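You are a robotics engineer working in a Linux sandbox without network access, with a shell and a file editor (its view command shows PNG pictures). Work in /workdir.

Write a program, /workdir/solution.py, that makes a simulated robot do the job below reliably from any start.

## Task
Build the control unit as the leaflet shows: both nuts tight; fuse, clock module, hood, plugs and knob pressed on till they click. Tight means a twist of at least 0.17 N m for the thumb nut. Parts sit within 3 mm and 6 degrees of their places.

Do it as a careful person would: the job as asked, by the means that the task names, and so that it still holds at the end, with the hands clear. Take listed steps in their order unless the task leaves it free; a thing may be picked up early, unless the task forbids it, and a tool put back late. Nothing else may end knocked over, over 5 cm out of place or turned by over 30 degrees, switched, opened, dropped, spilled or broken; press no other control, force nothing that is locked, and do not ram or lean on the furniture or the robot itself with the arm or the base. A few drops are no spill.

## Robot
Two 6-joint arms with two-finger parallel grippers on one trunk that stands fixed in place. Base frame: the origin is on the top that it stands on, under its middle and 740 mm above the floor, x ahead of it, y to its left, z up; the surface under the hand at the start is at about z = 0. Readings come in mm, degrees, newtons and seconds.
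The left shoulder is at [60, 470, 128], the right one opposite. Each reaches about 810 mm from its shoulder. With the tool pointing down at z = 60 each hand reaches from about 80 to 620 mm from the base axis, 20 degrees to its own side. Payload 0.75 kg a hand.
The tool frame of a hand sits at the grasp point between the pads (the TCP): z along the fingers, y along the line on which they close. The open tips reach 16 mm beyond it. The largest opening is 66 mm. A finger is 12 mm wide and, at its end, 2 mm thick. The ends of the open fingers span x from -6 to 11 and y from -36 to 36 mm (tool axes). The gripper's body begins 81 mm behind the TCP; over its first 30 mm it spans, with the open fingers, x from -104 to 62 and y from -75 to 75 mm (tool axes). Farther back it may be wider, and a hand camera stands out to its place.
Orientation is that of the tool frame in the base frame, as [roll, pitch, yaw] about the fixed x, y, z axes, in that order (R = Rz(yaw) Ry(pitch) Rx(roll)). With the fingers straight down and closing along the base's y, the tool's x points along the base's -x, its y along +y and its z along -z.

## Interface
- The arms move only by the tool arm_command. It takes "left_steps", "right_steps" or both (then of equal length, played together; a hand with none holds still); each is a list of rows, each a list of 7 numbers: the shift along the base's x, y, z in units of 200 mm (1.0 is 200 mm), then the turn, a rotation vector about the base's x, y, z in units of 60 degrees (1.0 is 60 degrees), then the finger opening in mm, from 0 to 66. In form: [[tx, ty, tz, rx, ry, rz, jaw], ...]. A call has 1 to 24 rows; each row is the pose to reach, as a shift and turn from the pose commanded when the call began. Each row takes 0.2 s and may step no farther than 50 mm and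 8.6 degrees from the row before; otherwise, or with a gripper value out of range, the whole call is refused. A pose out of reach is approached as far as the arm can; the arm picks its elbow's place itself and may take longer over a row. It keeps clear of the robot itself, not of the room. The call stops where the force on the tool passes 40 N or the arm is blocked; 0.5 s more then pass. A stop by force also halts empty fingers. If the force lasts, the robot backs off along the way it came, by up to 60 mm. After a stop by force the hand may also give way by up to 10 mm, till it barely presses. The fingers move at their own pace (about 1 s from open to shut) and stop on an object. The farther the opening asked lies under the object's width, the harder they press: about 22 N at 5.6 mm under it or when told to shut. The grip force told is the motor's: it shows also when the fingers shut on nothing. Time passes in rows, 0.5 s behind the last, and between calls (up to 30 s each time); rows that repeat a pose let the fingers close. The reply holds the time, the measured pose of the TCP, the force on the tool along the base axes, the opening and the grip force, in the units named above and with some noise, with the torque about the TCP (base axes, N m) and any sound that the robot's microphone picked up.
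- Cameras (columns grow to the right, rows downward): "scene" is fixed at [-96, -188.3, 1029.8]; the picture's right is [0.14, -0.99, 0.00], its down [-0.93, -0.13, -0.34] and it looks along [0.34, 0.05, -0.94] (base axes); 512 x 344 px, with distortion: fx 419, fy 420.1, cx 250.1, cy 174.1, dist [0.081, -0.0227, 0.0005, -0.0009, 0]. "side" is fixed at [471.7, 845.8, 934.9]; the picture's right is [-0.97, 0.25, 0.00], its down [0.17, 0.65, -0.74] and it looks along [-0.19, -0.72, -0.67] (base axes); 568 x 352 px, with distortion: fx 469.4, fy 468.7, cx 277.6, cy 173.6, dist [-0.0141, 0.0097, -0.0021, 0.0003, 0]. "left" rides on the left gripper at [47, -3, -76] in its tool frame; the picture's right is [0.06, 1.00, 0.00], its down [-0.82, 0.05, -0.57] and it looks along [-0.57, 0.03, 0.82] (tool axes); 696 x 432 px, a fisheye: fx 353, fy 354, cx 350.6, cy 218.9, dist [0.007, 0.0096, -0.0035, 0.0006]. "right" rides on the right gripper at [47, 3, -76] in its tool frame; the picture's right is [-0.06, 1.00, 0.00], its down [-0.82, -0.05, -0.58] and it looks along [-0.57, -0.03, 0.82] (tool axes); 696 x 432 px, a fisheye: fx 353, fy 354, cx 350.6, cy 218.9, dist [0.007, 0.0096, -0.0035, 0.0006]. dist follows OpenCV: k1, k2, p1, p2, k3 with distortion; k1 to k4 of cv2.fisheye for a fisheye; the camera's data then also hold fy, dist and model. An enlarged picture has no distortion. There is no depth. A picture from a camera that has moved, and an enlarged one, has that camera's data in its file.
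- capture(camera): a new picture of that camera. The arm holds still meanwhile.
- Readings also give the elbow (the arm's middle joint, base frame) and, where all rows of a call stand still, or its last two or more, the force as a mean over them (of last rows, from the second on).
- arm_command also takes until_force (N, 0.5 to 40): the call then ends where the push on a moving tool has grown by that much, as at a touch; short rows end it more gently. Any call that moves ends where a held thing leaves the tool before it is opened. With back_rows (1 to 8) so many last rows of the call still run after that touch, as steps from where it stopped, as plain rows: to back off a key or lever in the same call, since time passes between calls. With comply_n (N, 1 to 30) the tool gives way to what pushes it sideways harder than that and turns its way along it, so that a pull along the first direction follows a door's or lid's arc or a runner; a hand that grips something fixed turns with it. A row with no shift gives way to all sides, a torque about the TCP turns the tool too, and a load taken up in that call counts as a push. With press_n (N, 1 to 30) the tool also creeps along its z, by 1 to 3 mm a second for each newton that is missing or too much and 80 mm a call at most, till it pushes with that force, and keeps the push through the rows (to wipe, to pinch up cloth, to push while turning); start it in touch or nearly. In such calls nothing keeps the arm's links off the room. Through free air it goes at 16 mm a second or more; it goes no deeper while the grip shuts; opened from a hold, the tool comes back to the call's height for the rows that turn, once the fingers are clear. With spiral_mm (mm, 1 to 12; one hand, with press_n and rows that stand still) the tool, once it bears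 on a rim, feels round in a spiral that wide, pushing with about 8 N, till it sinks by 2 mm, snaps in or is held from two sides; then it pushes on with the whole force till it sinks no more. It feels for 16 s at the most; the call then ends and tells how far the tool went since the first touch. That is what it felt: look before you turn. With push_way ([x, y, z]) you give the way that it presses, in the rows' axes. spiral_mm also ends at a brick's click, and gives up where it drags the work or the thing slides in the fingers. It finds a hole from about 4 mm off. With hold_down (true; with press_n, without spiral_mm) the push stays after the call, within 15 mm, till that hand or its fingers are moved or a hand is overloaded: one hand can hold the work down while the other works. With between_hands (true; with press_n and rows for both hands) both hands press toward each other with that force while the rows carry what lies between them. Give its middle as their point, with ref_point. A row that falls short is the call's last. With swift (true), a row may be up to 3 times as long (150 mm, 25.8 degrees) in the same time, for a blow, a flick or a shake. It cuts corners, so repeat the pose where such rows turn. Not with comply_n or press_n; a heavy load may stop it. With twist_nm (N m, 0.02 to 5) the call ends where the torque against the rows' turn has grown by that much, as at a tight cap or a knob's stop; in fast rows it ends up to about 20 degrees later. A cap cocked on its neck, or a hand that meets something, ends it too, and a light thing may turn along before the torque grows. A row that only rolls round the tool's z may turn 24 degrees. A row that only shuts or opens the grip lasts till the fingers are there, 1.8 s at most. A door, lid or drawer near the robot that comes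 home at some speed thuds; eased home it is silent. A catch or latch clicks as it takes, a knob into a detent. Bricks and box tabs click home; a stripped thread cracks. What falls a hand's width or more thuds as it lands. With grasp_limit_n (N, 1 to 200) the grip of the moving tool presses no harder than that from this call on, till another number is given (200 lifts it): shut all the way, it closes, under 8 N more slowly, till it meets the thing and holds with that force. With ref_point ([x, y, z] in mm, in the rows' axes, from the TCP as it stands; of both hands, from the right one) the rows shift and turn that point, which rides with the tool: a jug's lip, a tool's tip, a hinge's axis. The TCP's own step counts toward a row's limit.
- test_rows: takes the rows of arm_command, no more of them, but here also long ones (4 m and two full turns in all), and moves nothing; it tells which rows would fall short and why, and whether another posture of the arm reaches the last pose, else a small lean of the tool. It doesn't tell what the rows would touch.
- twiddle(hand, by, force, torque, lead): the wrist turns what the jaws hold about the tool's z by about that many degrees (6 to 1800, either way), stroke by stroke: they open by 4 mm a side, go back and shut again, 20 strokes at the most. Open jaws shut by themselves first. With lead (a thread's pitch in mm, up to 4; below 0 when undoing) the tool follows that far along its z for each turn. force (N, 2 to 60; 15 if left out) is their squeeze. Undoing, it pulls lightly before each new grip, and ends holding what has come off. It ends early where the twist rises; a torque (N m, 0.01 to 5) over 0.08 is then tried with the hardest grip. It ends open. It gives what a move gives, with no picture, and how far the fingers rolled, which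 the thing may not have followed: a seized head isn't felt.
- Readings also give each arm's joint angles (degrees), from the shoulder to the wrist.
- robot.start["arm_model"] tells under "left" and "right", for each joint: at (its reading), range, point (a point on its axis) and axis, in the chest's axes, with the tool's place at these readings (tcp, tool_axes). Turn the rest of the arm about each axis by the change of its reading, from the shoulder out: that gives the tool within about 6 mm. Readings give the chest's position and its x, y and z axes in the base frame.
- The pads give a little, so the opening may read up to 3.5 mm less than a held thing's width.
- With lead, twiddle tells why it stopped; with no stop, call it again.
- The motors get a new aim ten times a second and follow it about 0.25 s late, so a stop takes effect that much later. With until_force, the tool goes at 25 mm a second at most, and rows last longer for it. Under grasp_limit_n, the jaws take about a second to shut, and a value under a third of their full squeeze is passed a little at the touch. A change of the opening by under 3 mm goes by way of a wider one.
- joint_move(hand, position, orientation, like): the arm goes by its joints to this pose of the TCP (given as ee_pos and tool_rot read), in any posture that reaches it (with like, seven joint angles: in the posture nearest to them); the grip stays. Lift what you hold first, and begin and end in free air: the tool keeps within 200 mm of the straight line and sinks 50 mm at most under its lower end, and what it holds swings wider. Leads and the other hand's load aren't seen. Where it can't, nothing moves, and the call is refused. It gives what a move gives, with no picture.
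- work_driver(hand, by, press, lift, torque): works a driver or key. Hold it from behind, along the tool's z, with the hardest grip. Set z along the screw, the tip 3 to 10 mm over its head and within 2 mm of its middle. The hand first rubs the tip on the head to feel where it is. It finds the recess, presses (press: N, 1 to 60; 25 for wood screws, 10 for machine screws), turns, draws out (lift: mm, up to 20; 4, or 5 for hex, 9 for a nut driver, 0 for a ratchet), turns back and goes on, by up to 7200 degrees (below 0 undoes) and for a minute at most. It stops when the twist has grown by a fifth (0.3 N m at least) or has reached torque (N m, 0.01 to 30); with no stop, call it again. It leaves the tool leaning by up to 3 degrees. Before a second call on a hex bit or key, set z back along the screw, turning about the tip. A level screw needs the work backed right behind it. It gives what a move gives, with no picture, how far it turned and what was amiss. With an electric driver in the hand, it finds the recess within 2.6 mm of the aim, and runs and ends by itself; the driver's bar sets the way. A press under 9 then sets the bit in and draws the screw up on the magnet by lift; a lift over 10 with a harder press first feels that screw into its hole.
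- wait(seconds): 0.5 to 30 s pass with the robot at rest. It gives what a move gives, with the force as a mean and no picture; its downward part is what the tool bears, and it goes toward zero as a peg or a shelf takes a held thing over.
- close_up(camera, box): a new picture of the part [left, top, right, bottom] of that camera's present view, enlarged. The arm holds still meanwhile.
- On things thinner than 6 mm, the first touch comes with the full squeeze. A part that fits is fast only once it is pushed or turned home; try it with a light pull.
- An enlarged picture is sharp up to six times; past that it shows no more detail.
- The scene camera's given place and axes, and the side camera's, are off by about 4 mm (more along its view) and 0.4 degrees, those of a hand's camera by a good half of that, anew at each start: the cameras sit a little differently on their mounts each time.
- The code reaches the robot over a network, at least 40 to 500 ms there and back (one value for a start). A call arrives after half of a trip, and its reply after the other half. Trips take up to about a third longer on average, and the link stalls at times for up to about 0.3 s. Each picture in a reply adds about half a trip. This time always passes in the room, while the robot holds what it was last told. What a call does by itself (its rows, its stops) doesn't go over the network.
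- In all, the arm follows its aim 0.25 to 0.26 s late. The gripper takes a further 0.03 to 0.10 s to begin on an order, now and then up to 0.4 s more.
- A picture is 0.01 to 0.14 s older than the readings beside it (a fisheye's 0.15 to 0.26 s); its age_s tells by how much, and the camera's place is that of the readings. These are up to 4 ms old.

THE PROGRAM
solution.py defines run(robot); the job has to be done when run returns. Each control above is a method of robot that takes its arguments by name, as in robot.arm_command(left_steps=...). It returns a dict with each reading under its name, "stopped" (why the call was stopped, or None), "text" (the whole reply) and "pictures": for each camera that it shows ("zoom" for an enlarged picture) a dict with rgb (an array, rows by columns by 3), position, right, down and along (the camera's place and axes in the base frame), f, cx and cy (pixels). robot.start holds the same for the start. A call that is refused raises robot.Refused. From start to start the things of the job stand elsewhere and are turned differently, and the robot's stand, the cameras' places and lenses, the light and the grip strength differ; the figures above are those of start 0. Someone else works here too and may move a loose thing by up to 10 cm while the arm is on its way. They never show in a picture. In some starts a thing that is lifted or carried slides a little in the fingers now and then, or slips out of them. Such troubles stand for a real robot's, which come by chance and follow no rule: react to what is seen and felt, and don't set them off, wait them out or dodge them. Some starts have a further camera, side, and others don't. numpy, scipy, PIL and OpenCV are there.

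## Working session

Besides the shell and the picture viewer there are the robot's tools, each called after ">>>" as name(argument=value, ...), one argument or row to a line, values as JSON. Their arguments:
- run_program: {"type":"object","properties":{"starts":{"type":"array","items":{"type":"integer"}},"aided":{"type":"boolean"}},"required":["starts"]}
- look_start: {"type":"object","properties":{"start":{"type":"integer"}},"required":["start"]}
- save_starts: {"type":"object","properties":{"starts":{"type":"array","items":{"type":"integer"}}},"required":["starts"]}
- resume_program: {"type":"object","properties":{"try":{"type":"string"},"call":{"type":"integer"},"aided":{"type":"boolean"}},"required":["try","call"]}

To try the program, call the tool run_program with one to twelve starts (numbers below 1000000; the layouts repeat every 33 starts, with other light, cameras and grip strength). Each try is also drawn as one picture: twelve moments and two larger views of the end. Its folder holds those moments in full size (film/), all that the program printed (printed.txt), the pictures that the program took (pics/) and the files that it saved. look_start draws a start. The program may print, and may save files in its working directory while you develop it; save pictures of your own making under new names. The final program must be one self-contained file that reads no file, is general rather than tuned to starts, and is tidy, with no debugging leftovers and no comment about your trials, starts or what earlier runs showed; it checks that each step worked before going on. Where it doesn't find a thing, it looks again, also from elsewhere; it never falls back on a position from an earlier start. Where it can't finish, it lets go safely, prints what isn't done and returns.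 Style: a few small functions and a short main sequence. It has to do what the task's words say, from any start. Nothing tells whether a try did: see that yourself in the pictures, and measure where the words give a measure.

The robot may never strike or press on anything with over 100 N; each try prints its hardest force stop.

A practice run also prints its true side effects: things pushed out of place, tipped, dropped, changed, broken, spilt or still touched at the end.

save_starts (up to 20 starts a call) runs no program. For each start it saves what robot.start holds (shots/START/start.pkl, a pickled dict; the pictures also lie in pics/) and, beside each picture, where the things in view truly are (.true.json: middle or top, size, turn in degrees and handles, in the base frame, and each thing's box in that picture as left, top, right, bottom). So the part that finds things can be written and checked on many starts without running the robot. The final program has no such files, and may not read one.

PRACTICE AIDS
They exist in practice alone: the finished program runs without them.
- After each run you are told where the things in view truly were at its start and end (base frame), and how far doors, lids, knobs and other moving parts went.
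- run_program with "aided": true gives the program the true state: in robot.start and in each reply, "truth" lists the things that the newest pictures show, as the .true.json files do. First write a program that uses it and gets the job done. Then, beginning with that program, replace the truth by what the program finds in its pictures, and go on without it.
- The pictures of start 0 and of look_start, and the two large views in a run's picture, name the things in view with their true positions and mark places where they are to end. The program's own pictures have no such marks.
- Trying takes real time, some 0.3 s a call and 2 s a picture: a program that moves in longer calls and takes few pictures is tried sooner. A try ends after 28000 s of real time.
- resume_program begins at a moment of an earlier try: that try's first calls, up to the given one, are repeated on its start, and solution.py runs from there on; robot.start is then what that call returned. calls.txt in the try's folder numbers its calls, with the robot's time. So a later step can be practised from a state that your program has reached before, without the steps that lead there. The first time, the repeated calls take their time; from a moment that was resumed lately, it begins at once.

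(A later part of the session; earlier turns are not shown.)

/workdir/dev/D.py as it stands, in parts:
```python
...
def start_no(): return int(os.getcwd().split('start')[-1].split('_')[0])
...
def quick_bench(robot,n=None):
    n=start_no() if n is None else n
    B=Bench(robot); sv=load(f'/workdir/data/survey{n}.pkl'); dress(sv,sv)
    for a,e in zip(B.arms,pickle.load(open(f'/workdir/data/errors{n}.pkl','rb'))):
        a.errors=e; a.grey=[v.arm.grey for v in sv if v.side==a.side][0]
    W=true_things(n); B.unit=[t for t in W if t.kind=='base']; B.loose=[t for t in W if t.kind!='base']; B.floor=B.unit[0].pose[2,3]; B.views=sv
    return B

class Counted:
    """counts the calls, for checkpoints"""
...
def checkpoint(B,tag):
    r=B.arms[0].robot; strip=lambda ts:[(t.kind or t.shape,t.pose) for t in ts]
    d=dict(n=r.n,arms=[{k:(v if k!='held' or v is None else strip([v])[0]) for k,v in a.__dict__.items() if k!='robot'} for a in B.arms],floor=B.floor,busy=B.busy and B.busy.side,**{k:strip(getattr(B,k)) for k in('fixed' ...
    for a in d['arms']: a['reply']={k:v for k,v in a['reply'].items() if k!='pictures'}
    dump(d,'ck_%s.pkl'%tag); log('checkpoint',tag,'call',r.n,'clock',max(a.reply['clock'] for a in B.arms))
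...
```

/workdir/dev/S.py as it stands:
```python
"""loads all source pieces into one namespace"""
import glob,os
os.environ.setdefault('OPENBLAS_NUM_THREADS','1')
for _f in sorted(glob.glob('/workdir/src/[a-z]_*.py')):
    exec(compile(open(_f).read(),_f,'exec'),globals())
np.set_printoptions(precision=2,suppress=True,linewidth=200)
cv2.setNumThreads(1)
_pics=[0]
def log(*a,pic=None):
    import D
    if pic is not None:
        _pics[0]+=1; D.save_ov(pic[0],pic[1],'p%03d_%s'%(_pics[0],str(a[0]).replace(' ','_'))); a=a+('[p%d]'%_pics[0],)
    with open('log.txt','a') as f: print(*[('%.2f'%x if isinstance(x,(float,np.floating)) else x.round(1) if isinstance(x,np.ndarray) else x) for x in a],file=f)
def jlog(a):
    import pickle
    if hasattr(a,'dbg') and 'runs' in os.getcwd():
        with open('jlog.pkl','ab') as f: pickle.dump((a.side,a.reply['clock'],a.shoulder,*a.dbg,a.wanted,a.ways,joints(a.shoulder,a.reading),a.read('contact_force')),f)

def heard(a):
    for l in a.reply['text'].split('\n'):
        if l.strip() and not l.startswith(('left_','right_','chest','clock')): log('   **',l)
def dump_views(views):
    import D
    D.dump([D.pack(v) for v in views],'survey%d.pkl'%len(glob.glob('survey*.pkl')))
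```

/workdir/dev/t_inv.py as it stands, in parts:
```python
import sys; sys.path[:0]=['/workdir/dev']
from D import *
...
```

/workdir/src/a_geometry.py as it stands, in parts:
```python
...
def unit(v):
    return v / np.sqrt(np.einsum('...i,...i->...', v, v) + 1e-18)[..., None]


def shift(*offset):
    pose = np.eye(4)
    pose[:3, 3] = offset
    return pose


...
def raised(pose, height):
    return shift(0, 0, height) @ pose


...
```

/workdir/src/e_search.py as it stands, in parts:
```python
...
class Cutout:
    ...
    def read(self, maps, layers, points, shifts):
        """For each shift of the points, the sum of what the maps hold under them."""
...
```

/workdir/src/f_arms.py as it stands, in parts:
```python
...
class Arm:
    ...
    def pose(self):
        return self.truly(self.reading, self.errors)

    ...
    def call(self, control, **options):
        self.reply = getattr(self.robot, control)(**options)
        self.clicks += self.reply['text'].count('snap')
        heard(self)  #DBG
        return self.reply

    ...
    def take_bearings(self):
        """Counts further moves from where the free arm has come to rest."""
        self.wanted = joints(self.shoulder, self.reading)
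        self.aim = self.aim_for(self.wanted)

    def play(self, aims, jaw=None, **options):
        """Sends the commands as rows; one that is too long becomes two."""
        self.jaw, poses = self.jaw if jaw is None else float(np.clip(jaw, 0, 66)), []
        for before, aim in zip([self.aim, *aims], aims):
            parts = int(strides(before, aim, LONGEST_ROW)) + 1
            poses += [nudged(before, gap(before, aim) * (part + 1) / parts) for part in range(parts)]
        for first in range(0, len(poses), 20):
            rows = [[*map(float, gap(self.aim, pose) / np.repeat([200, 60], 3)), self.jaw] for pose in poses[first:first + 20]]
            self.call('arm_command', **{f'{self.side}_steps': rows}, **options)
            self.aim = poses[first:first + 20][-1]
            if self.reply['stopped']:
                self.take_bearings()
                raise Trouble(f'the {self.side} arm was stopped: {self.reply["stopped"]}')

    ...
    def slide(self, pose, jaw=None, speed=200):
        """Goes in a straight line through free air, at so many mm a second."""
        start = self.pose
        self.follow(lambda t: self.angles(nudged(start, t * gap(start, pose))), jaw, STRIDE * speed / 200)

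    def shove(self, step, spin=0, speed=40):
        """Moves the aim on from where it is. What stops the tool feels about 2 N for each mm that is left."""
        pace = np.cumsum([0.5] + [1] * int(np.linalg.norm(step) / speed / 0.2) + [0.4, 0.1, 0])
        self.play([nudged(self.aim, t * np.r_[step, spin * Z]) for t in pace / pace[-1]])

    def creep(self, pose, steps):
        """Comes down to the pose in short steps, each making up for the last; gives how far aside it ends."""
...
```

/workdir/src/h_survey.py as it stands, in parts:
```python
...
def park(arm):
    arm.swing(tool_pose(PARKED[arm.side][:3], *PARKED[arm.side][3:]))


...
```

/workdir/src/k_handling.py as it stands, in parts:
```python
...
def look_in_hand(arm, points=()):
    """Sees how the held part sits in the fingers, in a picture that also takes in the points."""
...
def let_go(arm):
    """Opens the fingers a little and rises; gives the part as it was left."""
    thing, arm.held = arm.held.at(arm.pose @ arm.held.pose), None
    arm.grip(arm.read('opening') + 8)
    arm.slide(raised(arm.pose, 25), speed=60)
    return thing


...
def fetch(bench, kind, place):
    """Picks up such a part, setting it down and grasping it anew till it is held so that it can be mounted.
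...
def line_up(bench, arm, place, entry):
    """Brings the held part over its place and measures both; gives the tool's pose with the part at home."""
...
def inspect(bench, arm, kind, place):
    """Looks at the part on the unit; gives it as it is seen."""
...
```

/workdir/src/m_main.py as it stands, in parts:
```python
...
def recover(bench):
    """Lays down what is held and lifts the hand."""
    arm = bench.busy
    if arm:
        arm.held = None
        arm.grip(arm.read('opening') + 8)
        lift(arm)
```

```bash
cd /workdir && cat > solution.py <<'E'
import sys,os; sys.path.insert(0,'/workdir/dev')
from D import *
def clock(a): return a.reply['clock']
def feel(arm,rows=2,**o):
    t=clock(arm)
    arm.call('arm_command',**{arm.side+'_steps':[[0,0,0,0,0,0,arm.jaw]]*rows},push_way=[0,0,-1],**o); arm.take_bearings()
    return clock(arm)-t
def run(robot):
    B=quick_bench(Counted(robot)); n=start_no(); rng=np.random.default_rng(n)
    for a in B.arms: park(a)
    # what test_rows says
    a=B.arms[1]
    T=np.array([[.15,-.99,.04,183.46],[-.97,-.15,-.2,-371.72],[.21,0,-.98,18.45],[0,0,0,1]]); T[:3,:3]=Rotation.from_matrix(T[:3,:3]).as_matrix()
    r=robot.test_rows(right_steps=[[*map(float,gap(a.pose,raised(T,h))/np.repeat([200,60],3)),30] for h in (120,60,30,0)]); log('test_rows',{k:v for k,v in r.items() if k!='pictures' and not k.startswith(('left_','right_','chest'))})
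    for i,(kind,place,entry) in enumerate(STEPS[:4]):
        log('=====',i,kind)
        try:
            arm,place=fetch(B,kind,shift(*place))
            for attempt in range(3):
                tool=line_up(B,arm,place,entry)
                w=rng.uniform(0,6.28); off=shift(*(2.2 if attempt==0 else 0)*np.array([np.cos(w),np.sin(w),0]))
                arm.creep(off@raised(tool,entry+2),3)
                log('before',arm.side,gap(tool,arm.pose)-[0,0,entry,0,0,0],off[:2,3],arm.read('contact_force'))
                dt=feel(arm,4,press_n=3); g=gap(tool,arm.pose)
                log('pressed',dt,g-[0,0,entry,0,0,0],arm.read('contact_force'))
                if g[2]>entry-(2.5 if kind not in CLICKING else 9):
                    dt=feel(arm,2,press_n=14 if kind in CLICKING else 6,spiral_mm=4); g=gap(tool,arm.pose)
                    log('spiral',dt,g-[0,0,entry,0,0,0],arm.read('contact_force'))
                look_in_hand(arm)
                if g[2]<entry-3.5: break
                arm.shove(4*Z); arm.take_bearings(); arm.slide(raised(arm.pose,20),speed=50)
            if g[2]>3:
                arm.shove(-Z*(g[2]-3)); dt=feel(arm,4,press_n=3); log('home',dt,gap(tool,arm.pose),arm.read('contact_force'))
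            let_go(arm); before=B.unit[0].pose
            part=inspect(B,arm,kind,place); log('base moved',gap(before,B.unit[0].pose))
            B.unit.append(part.at(B.unit[0].pose@place))
        except Trouble as e:
            log('TROUBLE',e); recover(B)
E
```

```text
(no output)
```

>>> run_program(
  starts=[0,2,4,7,9,11,16,17],
)

```text
start 0: the program ran to its end; ended at 213 s after 133 calls; force stops 0; side effects: none; picture: runs/019_start0/film.png
truly, at the start (base frame, mm): control unit base middle [224.0, -34.0, 36.0], turned 3.0 degrees; supply board middle [337.0, -263.0, 22.0], turned -90.0 degrees; logic board middle [169.0, -340.0, 8.0], turned -81.0 degrees; display board middle [193.0, -207.0, 25.0], turned -19.0 degrees; spacer middle [237.0, 242.0, 11.0], turned 113.0 degrees; spacer middle [323.0, 112.0, 25.0], turned 119.0 degrees; spacer middle [345.0, -30.0, 11.0], turned 7.0 degrees; spacer middle [192.0, 136.0, 11.0], turned 160.0 degrees; thumb nut middle [429.0, 74.0, 21.0], turned 60.0 degrees; thumb nut middle [387.0, -128.0, 7.0], turned 1.0 degrees; blade fuse middle [346.0, -143.0, 3.0], turned 115.0 degrees; clock module middle [91.0, 56.0, 9.0], turned -56.0 degrees; terminal plug middle [436.0, -121.0, 13.0], turned -95.0 degrees; terminal plug middle [352.0, 224.0, 13.0], turned 160.0 degrees; control knob middle [210.0, -126.0, 8.0], turned -96.0 degrees; control unit hood middle [359.0, -429.0, 38.0], turned 33.0 degrees
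truly, at the end (base frame, mm): control unit base middle [213.0, -55.0, 36.0], turned 5.0 degrees; supply board middle [213.0, -55.0, 24.0], turned 5.0 degrees; logic board middle [169.0, -340.0, 8.0], turned -81.0 degrees; display board middle [193.0, -207.0, 25.0], turned -19.0 degrees; spacer middle [237.0, 242.0, 11.0], turned 113.0 degrees; spacer middle [323.0, 112.0, 25.0], turned 119.0 degrees; spacer middle [148.0, -47.0, 28.0], turned 3.0 degrees; spacer middle [279.0, -31.0, 28.0], turned 124.0 degrees; thumb nut middle [429.0, 74.0, 21.0], turned 60.0 degrees; thumb nut middle [387.0, -128.0, 7.0], turned 1.0 degrees; blade fuse middle [225.0, -35.0, 19.0], turned -173.0 degrees; clock module middle [91.0, 56.0, 9.0], turned -56.0 degrees; terminal plug middle [436.0, -121.0, 13.0], turned -95.0 degrees; terminal plug middle [352.0, 224.0, 13.0], turned 160.0 degrees; control knob middle [210.0, -126.0, 8.0], turned -96.0 degrees; control unit hood middle [359.0, -429.0, 38.0], turned 33.0 degrees

start 2: the program ran to its end; ended at 261 s after 164 calls; force stops 0; side effects: none; picture: runs/019_start2/film.png
truly, at the start (base frame, mm): control unit base middle [387.0, -97.0, 36.0], turned 5.0 degrees; supply board middle [315.0, -255.0, 22.0], turned -90.0 degrees; logic board middle [440.0, -227.0, 16.0], turned -93.0 degrees; display board middle [202.0, -263.0, 24.0], turned -34.0 degrees; spacer middle [442.0, -29.0, 11.0], turned 161.0 degrees; spacer middle [278.0, 236.0, 11.0], turned 142.0 degrees; spacer middle [459.0, 194.0, 11.0], turned 42.0 degrees; spacer middle [179.0, -61.0, 11.0], turned -99.0 degrees; thumb nut middle [371.0, 13.0, 7.0], turned -9.0 degrees; thumb nut middle [452.0, 30.0, 7.0], turned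 -111.0 degrees; blade fuse middle [178.0, 9.0, 3.0], turned -153.0 degrees; clock module middle [297.0, 33.0, 9.0], turned 19.0 degrees; terminal plug middle [131.0, 16.0, 13.0], turned -103.0 degrees; terminal plug middle [317.0, 225.0, 13.0], turned -33.0 degrees; control knob middle [241.0, 19.0, 8.0], turned -105.0 degrees; control unit hood middle [293.0, -454.0, 38.0], turned 52.0 degrees
truly, at the end (base frame, mm): control unit base middle [388.0, -96.0, 36.0], turned 5.0 degrees; supply board middle [389.0, -96.0, 24.0], turned 5.0 degrees; logic board middle [440.0, -227.0, 16.0], turned -93.0 degrees; display board middle [202.0, -263.0, 24.0], turned -34.0 degrees; spacer middle [335.0, -116.0, 28.0], turned 144.0 degrees; spacer middle [278.0, 236.0, 11.0], turned 142.0 degrees; spacer middle [459.0, 194.0, 11.0], turned 42.0 degrees; spacer middle [450.0, -88.0, 28.0], turned -156.0 degrees; thumb nut middle [371.0, 13.0, 7.0], turned -9.0 degrees; thumb nut middle [452.0, 30.0, 7.0], turned -111.0 degrees; blade fuse middle [397.0, -92.0, 28.0], turned 5.0 degrees; clock module middle [297.0, 33.0, 9.0], turned 19.0 degrees; terminal plug middle [131.0, 16.0, 13.0], turned -103.0 degrees; terminal plug middle [317.0, 225.0, 13.0], turned -33.0 degrees; control knob middle [241.0, 19.0, 8.0], turned -105.0 degrees; control unit hood middle [293.0, -454.0, 38.0], turned 52.0 degrees

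start 4: the program crashed; ended at 83 s after 54 calls; force stops 0; side effects: unit fuse is still touched; unit low is still touched; picture: runs/019_start4/film.png
truly, at the start (base frame, mm): control unit base middle [264.0, -51.0, 36.0], turned -98.0 degrees; supply board middle [226.0, -240.0, 22.0], turned -88.0 degrees; logic board middle [304.0, -238.0, 21.0], turned -88.0 degrees; display board middle [56.0, -252.0, 23.0], turned 156.0 degrees; spacer middle [193.0, 269.0, 11.0], turned -74.0 degrees; spacer middle [389.0, 255.0, 23.0], turned -94.0 degrees; spacer middle [197.0, 189.0, 7.0], turned -92.0 degrees; spacer middle [335.0, 49.0, 11.0], turned 21.0 degrees; thumb nut middle [103.0, 100.0, 7.0], turned 169.0 degrees; thumb nut middle [364.0, -87.0, 7.0], turned -92.0 degrees; blade fuse middle [156.0, 33.0, 3.0], turned 70.0 degrees; clock module middle [291.0, 54.0, 7.0], turned 180.0 degrees; terminal plug middle [98.0, -61.0, 13.0], turned 79.0 degrees; terminal plug middle [382.0, 11.0, 13.0], turned 173.0 degrees; control knob middle [170.0, -171.0, 11.0], turned 142.0 degrees; control unit hood middle [315.0, -434.0, 38.0], turned 109.0 degrees
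truly, at the end (base frame, mm): control unit base middle [263.0, -51.0, 36.0], turned -97.0 degrees; supply board middle [262.0, -42.0, 51.0], turned -100.0 degrees; logic board middle [304.0, -238.0, 21.0], turned -88.0 degrees; display board middle [56.0, -252.0, 23.0], turned 156.0 degrees; spacer middle [193.0, 269.0, 11.0], turned -74.0 degrees; spacer middle [389.0, 255.0, 23.0], turned -94.0 degrees; spacer middle [197.0, 189.0, 7.0], turned -92.0 degrees; spacer middle [335.0, 49.0, 11.0], turned 21.0 degrees; thumb nut middle [103.0, 100.0, 7.0], turned 169.0 degrees; thumb nut middle [364.0, -87.0, 7.0], turned -92.0 degrees; blade fuse middle [265.0, -58.0, 66.0], turned 79.0 degrees; clock module middle [291.0, 54.0, 7.0], turned 180.0 degrees; terminal plug middle [98.0, -61.0, 13.0], turned 79.0 degrees; terminal plug middle [382.0, 11.0, 13.0], turned 173.0 degrees; control knob middle [170.0, -171.0, 11.0], turned 142.0 degrees; control unit hood middle [315.0, -434.0, 38.0], turned 109.0 degrees
Traceback (most recent call last):
  File "solution.py", line 20, in run
    tool=line_up(B,arm,place,entry)
  File "/workdir/src/k_handling.py", line 105, in line_up
    guide = seat(bench, arm.held.kind)
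  File "/workdir/src/k_handling.py", line 87, in seat
    return boards[-1] if kind in CLICKING and kind != 'hood' else bench.unit[0]
           ~~~~~~^^^^
IndexError: list index out of range

start 7: the program ran to its end; ended at 193 s after 115 calls; force stops 2, the hardest at 52 N; side effects: none; picture: runs/019_start7/film.png
truly, at the start (base frame, mm): control unit base middle [292.0, -48.0, 36.0], turned 90.0 degrees; supply board middle [92.0, -253.0, 9.0], turned 154.0 degrees; logic board middle [410.0, -342.0, 16.0], turned 94.0 degrees; display board middle [152.0, -43.0, 16.0], turned 58.0 degrees; spacer middle [159.0, 158.0, 11.0], turned 81.0 degrees; spacer middle [431.0, 44.0, 11.0], turned -54.0 degrees; spacer middle [198.0, 259.0, 7.0], turned -178.0 degrees; spacer middle [321.0, 107.0, 25.0], turned -136.0 degrees; thumb nut middle [495.0, 198.0, 7.0], turned -76.0 degrees; thumb nut middle [244.0, -204.0, 15.0], turned 156.0 degrees; blade fuse middle [414.0, -70.0, 3.0], turned 48.0 degrees; clock module middle [377.0, -127.0, 9.0], turned -168.0 degrees; terminal plug middle [95.0, 172.0, 13.0], turned -170.0 degrees; terminal plug middle [388.0, 25.0, 13.0], turned -92.0 degrees; control knob middle [187.0, 131.0, 11.0], turned -98.0 degrees; control unit hood middle [275.0, -441.0, 38.0], turned 94.0 degrees
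truly, at the end (base frame, mm): control unit base middle [291.0, -47.0, 36.0], turned 87.0 degrees; supply board middle [291.0, -46.0, 24.0], turned 88.0 degrees; logic board middle [410.0, -342.0, 16.0], turned 94.0 degrees; display board middle [152.0, -43.0, 16.0], turned 58.0 degrees; spacer middle [159.0, 158.0, 11.0], turned 81.0 degrees; spacer middle [291.0, 16.0, 28.0], turned -50.0 degrees; spacer middle [198.0, 259.0, 7.0], turned -178.0 degrees; spacer middle [272.0, -110.0, 24.0], turned 156.0 degrees; thumb nut middle [495.0, 198.0, 7.0], turned -76.0 degrees; thumb nut middle [244.0, -204.0, 15.0], turned 156.0 degrees; blade fuse middle [414.0, -70.0, 3.0], turned 48.0 degrees; clock module middle [377.0, -127.0, 9.0], turned -168.0 degrees; terminal plug middle [95.0, 172.0, 13.0], turned -170.0 degrees; terminal plug middle [388.0, 25.0, 13.0], turned -92.0 degrees; control knob middle [187.0, 131.0, 11.0], turned -98.0 degrees; control unit hood middle [275.0, -441.0, 38.0], turned 94.0 degrees

start 9: the program ran to its end; ended at 318 s after 172 calls; force stops 0; side effects: none; picture: runs/019_start9/film.png
truly, at the start (base frame, mm): control unit base middle [262.0, -72.0, 36.0], turned 152.0 degrees; supply board middle [182.0, -259.0, 22.0], turned -114.0 degrees; logic board middle [291.0, -238.0, 20.0], turned -107.0 degrees; display board middle [55.0, -222.0, 25.0], turned 115.0 degrees; spacer middle [440.0, 54.0, 11.0], turned 31.0 degrees; spacer middle [235.0, 194.0, 25.0], turned -111.0 degrees; spacer middle [250.0, 56.0, 11.0], turned 25.0 degrees; spacer middle [142.0, -66.0, 11.0], turned -85.0 degrees; thumb nut middle [396.0, -7.0, 7.0], turned -57.0 degrees; thumb nut middle [365.0, 228.0, 7.0],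 turned -176.0 degrees; blade fuse middle [301.0, 28.0, 3.0], turned -50.0 degrees; clock module middle [151.0, 38.0, 9.0], turned 85.0 degrees; terminal plug middle [423.0, 231.0, 7.0], turned -140.0 degrees; terminal plug middle [170.0, 168.0, 13.0], turned 158.0 degrees; control knob middle [174.0, 115.0, 8.0], turned -116.0 degrees; control unit hood middle [443.0, -492.0, 38.0], turned -92.0 degrees
truly, at the end (base frame, mm): control unit base middle [255.0, -84.0, 36.0], turned 152.0 degrees; supply board middle [255.0, -85.0, 24.0], turned 152.0 degrees; logic board middle [291.0, -238.0, 20.0], turned -107.0 degrees; display board middle [55.0, -222.0, 25.0], turned 115.0 degrees; spacer middle [440.0, 54.0, 11.0], turned 31.0 degrees; spacer middle [235.0, 194.0, 25.0], turned -111.0 degrees; spacer middle [199.0, -58.0, 28.0], turned -15.0 degrees; spacer middle [308.0, -117.0, 28.0], turned -114.0 degrees; thumb nut middle [396.0, -7.0, 7.0], turned -57.0 degrees; thumb nut middle [365.0, 228.0, 7.0], turned -176.0 degrees; blade fuse middle [252.0, -71.0, 19.0], turned -28.0 degrees; clock module middle [151.0, 38.0, 9.0], turned 85.0 degrees; terminal plug middle [423.0, 231.0, 7.0], turned -140.0 degrees; terminal plug middle [170.0, 168.0, 13.0], turned 158.0 degrees; control knob middle [174.0, 115.0, 8.0], turned -116.0 degrees; control unit hood middle [443.0, -492.0, 38.0], turned -92.0 degrees

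start 11: the program ran to its end; ended at 224 s after 110 calls; force stops 1, the hardest at 50 N; side effects: none; picture: runs/019_start11/film.png
truly, at the start (base frame, mm): control unit base middle [244.0, -46.0, 36.0], turned -94.0 degrees; supply board middle [146.0, -253.0, 9.0], turned 94.0 degrees; logic board middle [384.0, -203.0, 21.0], turned 92.0 degrees; display board middle [140.0, 9.0, 16.0], turned -115.0 degrees; spacer middle [480.0, 204.0, 11.0], turned 35.0 degrees; spacer middle [457.0, 116.0, 11.0], turned 95.0 degrees; spacer middle [323.0, -123.0, 11.0], turned 176.0 degrees; spacer middle [169.0, -111.0, 11.0], turned -150.0 degrees; thumb nut middle [141.0, 171.0, 7.0], turned 170.0 degrees; thumb nut middle [366.0, 239.0, 7.0], turned -73.0 degrees; blade fuse middle [419.0, 221.0, 3.0], turned 150.0 degrees; clock module middle [467.0, -211.0, 9.0], turned -141.0 degrees; terminal plug middle [349.0, -30.0, 13.0], turned 96.0 degrees; terminal plug middle [545.0, 240.0, 13.0], turned -24.0 degrees; control knob middle [397.0, -19.0, 8.0], turned -51.0 degrees; control unit hood middle [344.0, -459.0, 38.0], turned 163.0 degrees
truly, at the end (base frame, mm): control unit base middle [239.0, -63.0, 36.0], turned -95.0 degrees; supply board middle [239.0, -62.0, 24.0], turned -95.0 degrees; logic board middle [384.0, -203.0, 21.0], turned 92.0 degrees; display board middle [140.0, 9.0, 16.0], turned -115.0 degrees; spacer middle [457.0, 116.0, 11.0], turned 95.0 degrees; spacer middle [236.0, -125.0, 28.0], turned 160.0 degrees; spacer middle [248.0, -1.0, 28.0], turned 151.0 degrees; thumb nut middle [141.0, 171.0, 7.0], turned 170.0 degrees; thumb nut middle [366.0, 239.0, 7.0], turned -73.0 degrees; blade fuse middle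 [419.0, 221.0, 3.0], turned 150.0 degrees; clock module middle [467.0, -211.0, 9.0], turned -141.0 degrees; terminal plug middle [349.0, -30.0, 13.0], turned 96.0 degrees; terminal plug middle [545.0, 240.0, 13.0], turned -24.0 degrees; control knob middle [397.0, -19.0, 8.0], turned -51.0 degrees; control unit hood middle [344.0, -459.0, 38.0], turned 163.0 degrees; board rest middle [309.0, -253.0, 7.0], turned -93.0 degrees

start 16: the program ran to its end; ended at 220 s after 136 calls; force stops 1, the hardest at 42 N; side effects: none; picture: runs/019_start16/film.png
truly, at the start (base frame, mm): control unit base middle [272.0, -52.0, 36.0], turned -95.0 degrees; supply board middle [308.0, -248.0, 22.0], turned -95.0 degrees; logic board middle [433.0, -115.0, 8.0], turned -92.0 degrees; display board middle [185.0, -255.0, 24.0], turned -96.0 degrees; spacer middle [152.0, -14.0, 11.0], turned 139.0 degrees; spacer middle [354.0, -98.0, 11.0], turned 160.0 degrees; spacer middle [245.0, 152.0, 25.0], turned -176.0 degrees; spacer middle [453.0, 265.0, 11.0], turned -80.0 degrees; thumb nut middle [346.0, -37.0, 7.0], turned -69.0 degrees; thumb nut middle [145.0, 89.0, 7.0], turned 112.0 degrees; blade fuse middle [262.0, 223.0, 3.0], turned -60.0 degrees; clock module middle [175.0, -89.0, 9.0], turned -30.0 degrees; terminal plug middle [423.0, -5.0, 13.0], turned 167.0 degrees; terminal plug middle [512.0, 180.0, 13.0], turned -10.0 degrees; control knob middle [334.0, 74.0, 22.0], turned 31.0 degrees; control unit hood middle [263.0, -423.0, 38.0], turned 0.0 degrees
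truly, at the end (base frame, mm): control unit base middle [270.0, -57.0, 36.0], turned -93.0 degrees; supply board middle [269.0, -57.0, 24.0], turned -93.0 degrees; logic board middle [433.0, -115.0, 8.0], turned -92.0 degrees; display board middle [185.0, -255.0, 24.0], turned -96.0 degrees; spacer middle [247.0, -124.0, 28.0], turned 130.0 degrees; spacer middle [276.0, 6.0, 28.0], turned 169.0 degrees; spacer middle [245.0, 152.0, 25.0], turned -176.0 degrees; spacer middle [453.0, 265.0, 11.0], turned -80.0 degrees; thumb nut middle [346.0, -37.0, 7.0], turned -69.0 degrees; thumb nut middle [145.0, 89.0, 7.0], turned 112.0 degrees; blade fuse middle [262.0, 223.0, 3.0], turned -60.0 degrees; clock module middle [175.0, -89.0, 9.0], turned -30.0 degrees; terminal plug middle [423.0, -5.0, 13.0], turned 167.0 degrees; terminal plug middle [512.0, 180.0, 13.0], turned -10.0 degrees; control knob middle [334.0, 74.0, 22.0], turned 31.0 degrees; control unit hood middle [263.0, -423.0, 38.0], turned 0.0 degrees

start 17: the program ran to its end; ended at 240 s after 127 calls; force stops 0; side effects: none; picture: runs/019_start17/film.png
truly, at the start (base frame, mm): control unit base middle [265.0, -50.0, 36.0], turned -90.0 degrees; supply board middle [219.0, -277.0, 22.0], turned -96.0 degrees; logic board middle [297.0, -284.0, 21.0], turned -96.0 degrees; display board middle [47.0, -276.0, 18.0], turned -153.0 degrees; spacer middle [239.0, 69.0, 11.0], turned 112.0 degrees; spacer middle [268.0, -164.0, 11.0], turned 53.0 degrees; spacer middle [172.0, -6.0, 11.0], turned 180.0 degrees; spacer middle [326.0, -82.0, 11.0], turned 175.0 degrees; thumb nut middle [337.0, 169.0, 21.0], turned 12.0 degrees; thumb nut middle [369.0, -120.0, 7.0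], turned 22.0 degrees; blade fuse middle [195.0, -65.0, 3.0], turned -67.0 degrees; clock module middle [451.0, 252.0, 9.0], turned 92.0 degrees; terminal plug middle [164.0, 120.0, 13.0], turned 9.0 degrees; terminal plug middle [143.0, -71.0, 13.0], turned -45.0 degrees; control knob middle [424.0, -147.0, 8.0], turned 74.0 degrees; control unit hood middle [341.0, -503.0, 38.0], turned -134.0 degrees
truly, at the end (base frame, mm): control unit base middle [267.0, -56.0, 36.0], turned -91.0 degrees; supply board middle [267.0, -56.0, 24.0], turned -91.0 degrees; logic board middle [297.0, -284.0, 21.0], turned -96.0 degrees; display board middle [47.0, -276.0, 18.0], turned -153.0 degrees; spacer middle [239.0, 69.0, 11.0], turned 112.0 degrees; spacer middle [268.0, -164.0, 11.0], turned 53.0 degrees; spacer middle [269.0, -117.0, 28.0], turned 145.0 degrees; spacer middle [271.0, 7.0, 28.0], turned 168.0 degrees; thumb nut middle [337.0, 169.0, 21.0], turned 12.0 degrees; thumb nut middle [369.0, -120.0, 7.0], turned 22.0 degrees; blade fuse middle [270.0, -64.0, 29.0], turned -91.0 degrees; clock module middle [451.0, 252.0, 9.0], turned 92.0 degrees; terminal plug middle [164.0, 120.0, 13.0], turned 9.0 degrees; terminal plug middle [143.0, -71.0, 13.0], turned -45.0 degrees; control knob middle [424.0, -147.0, 8.0], turned 74.0 degrees; control unit hood middle [341.0, -503.0, 38.0], turned -134.0 degrees
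```

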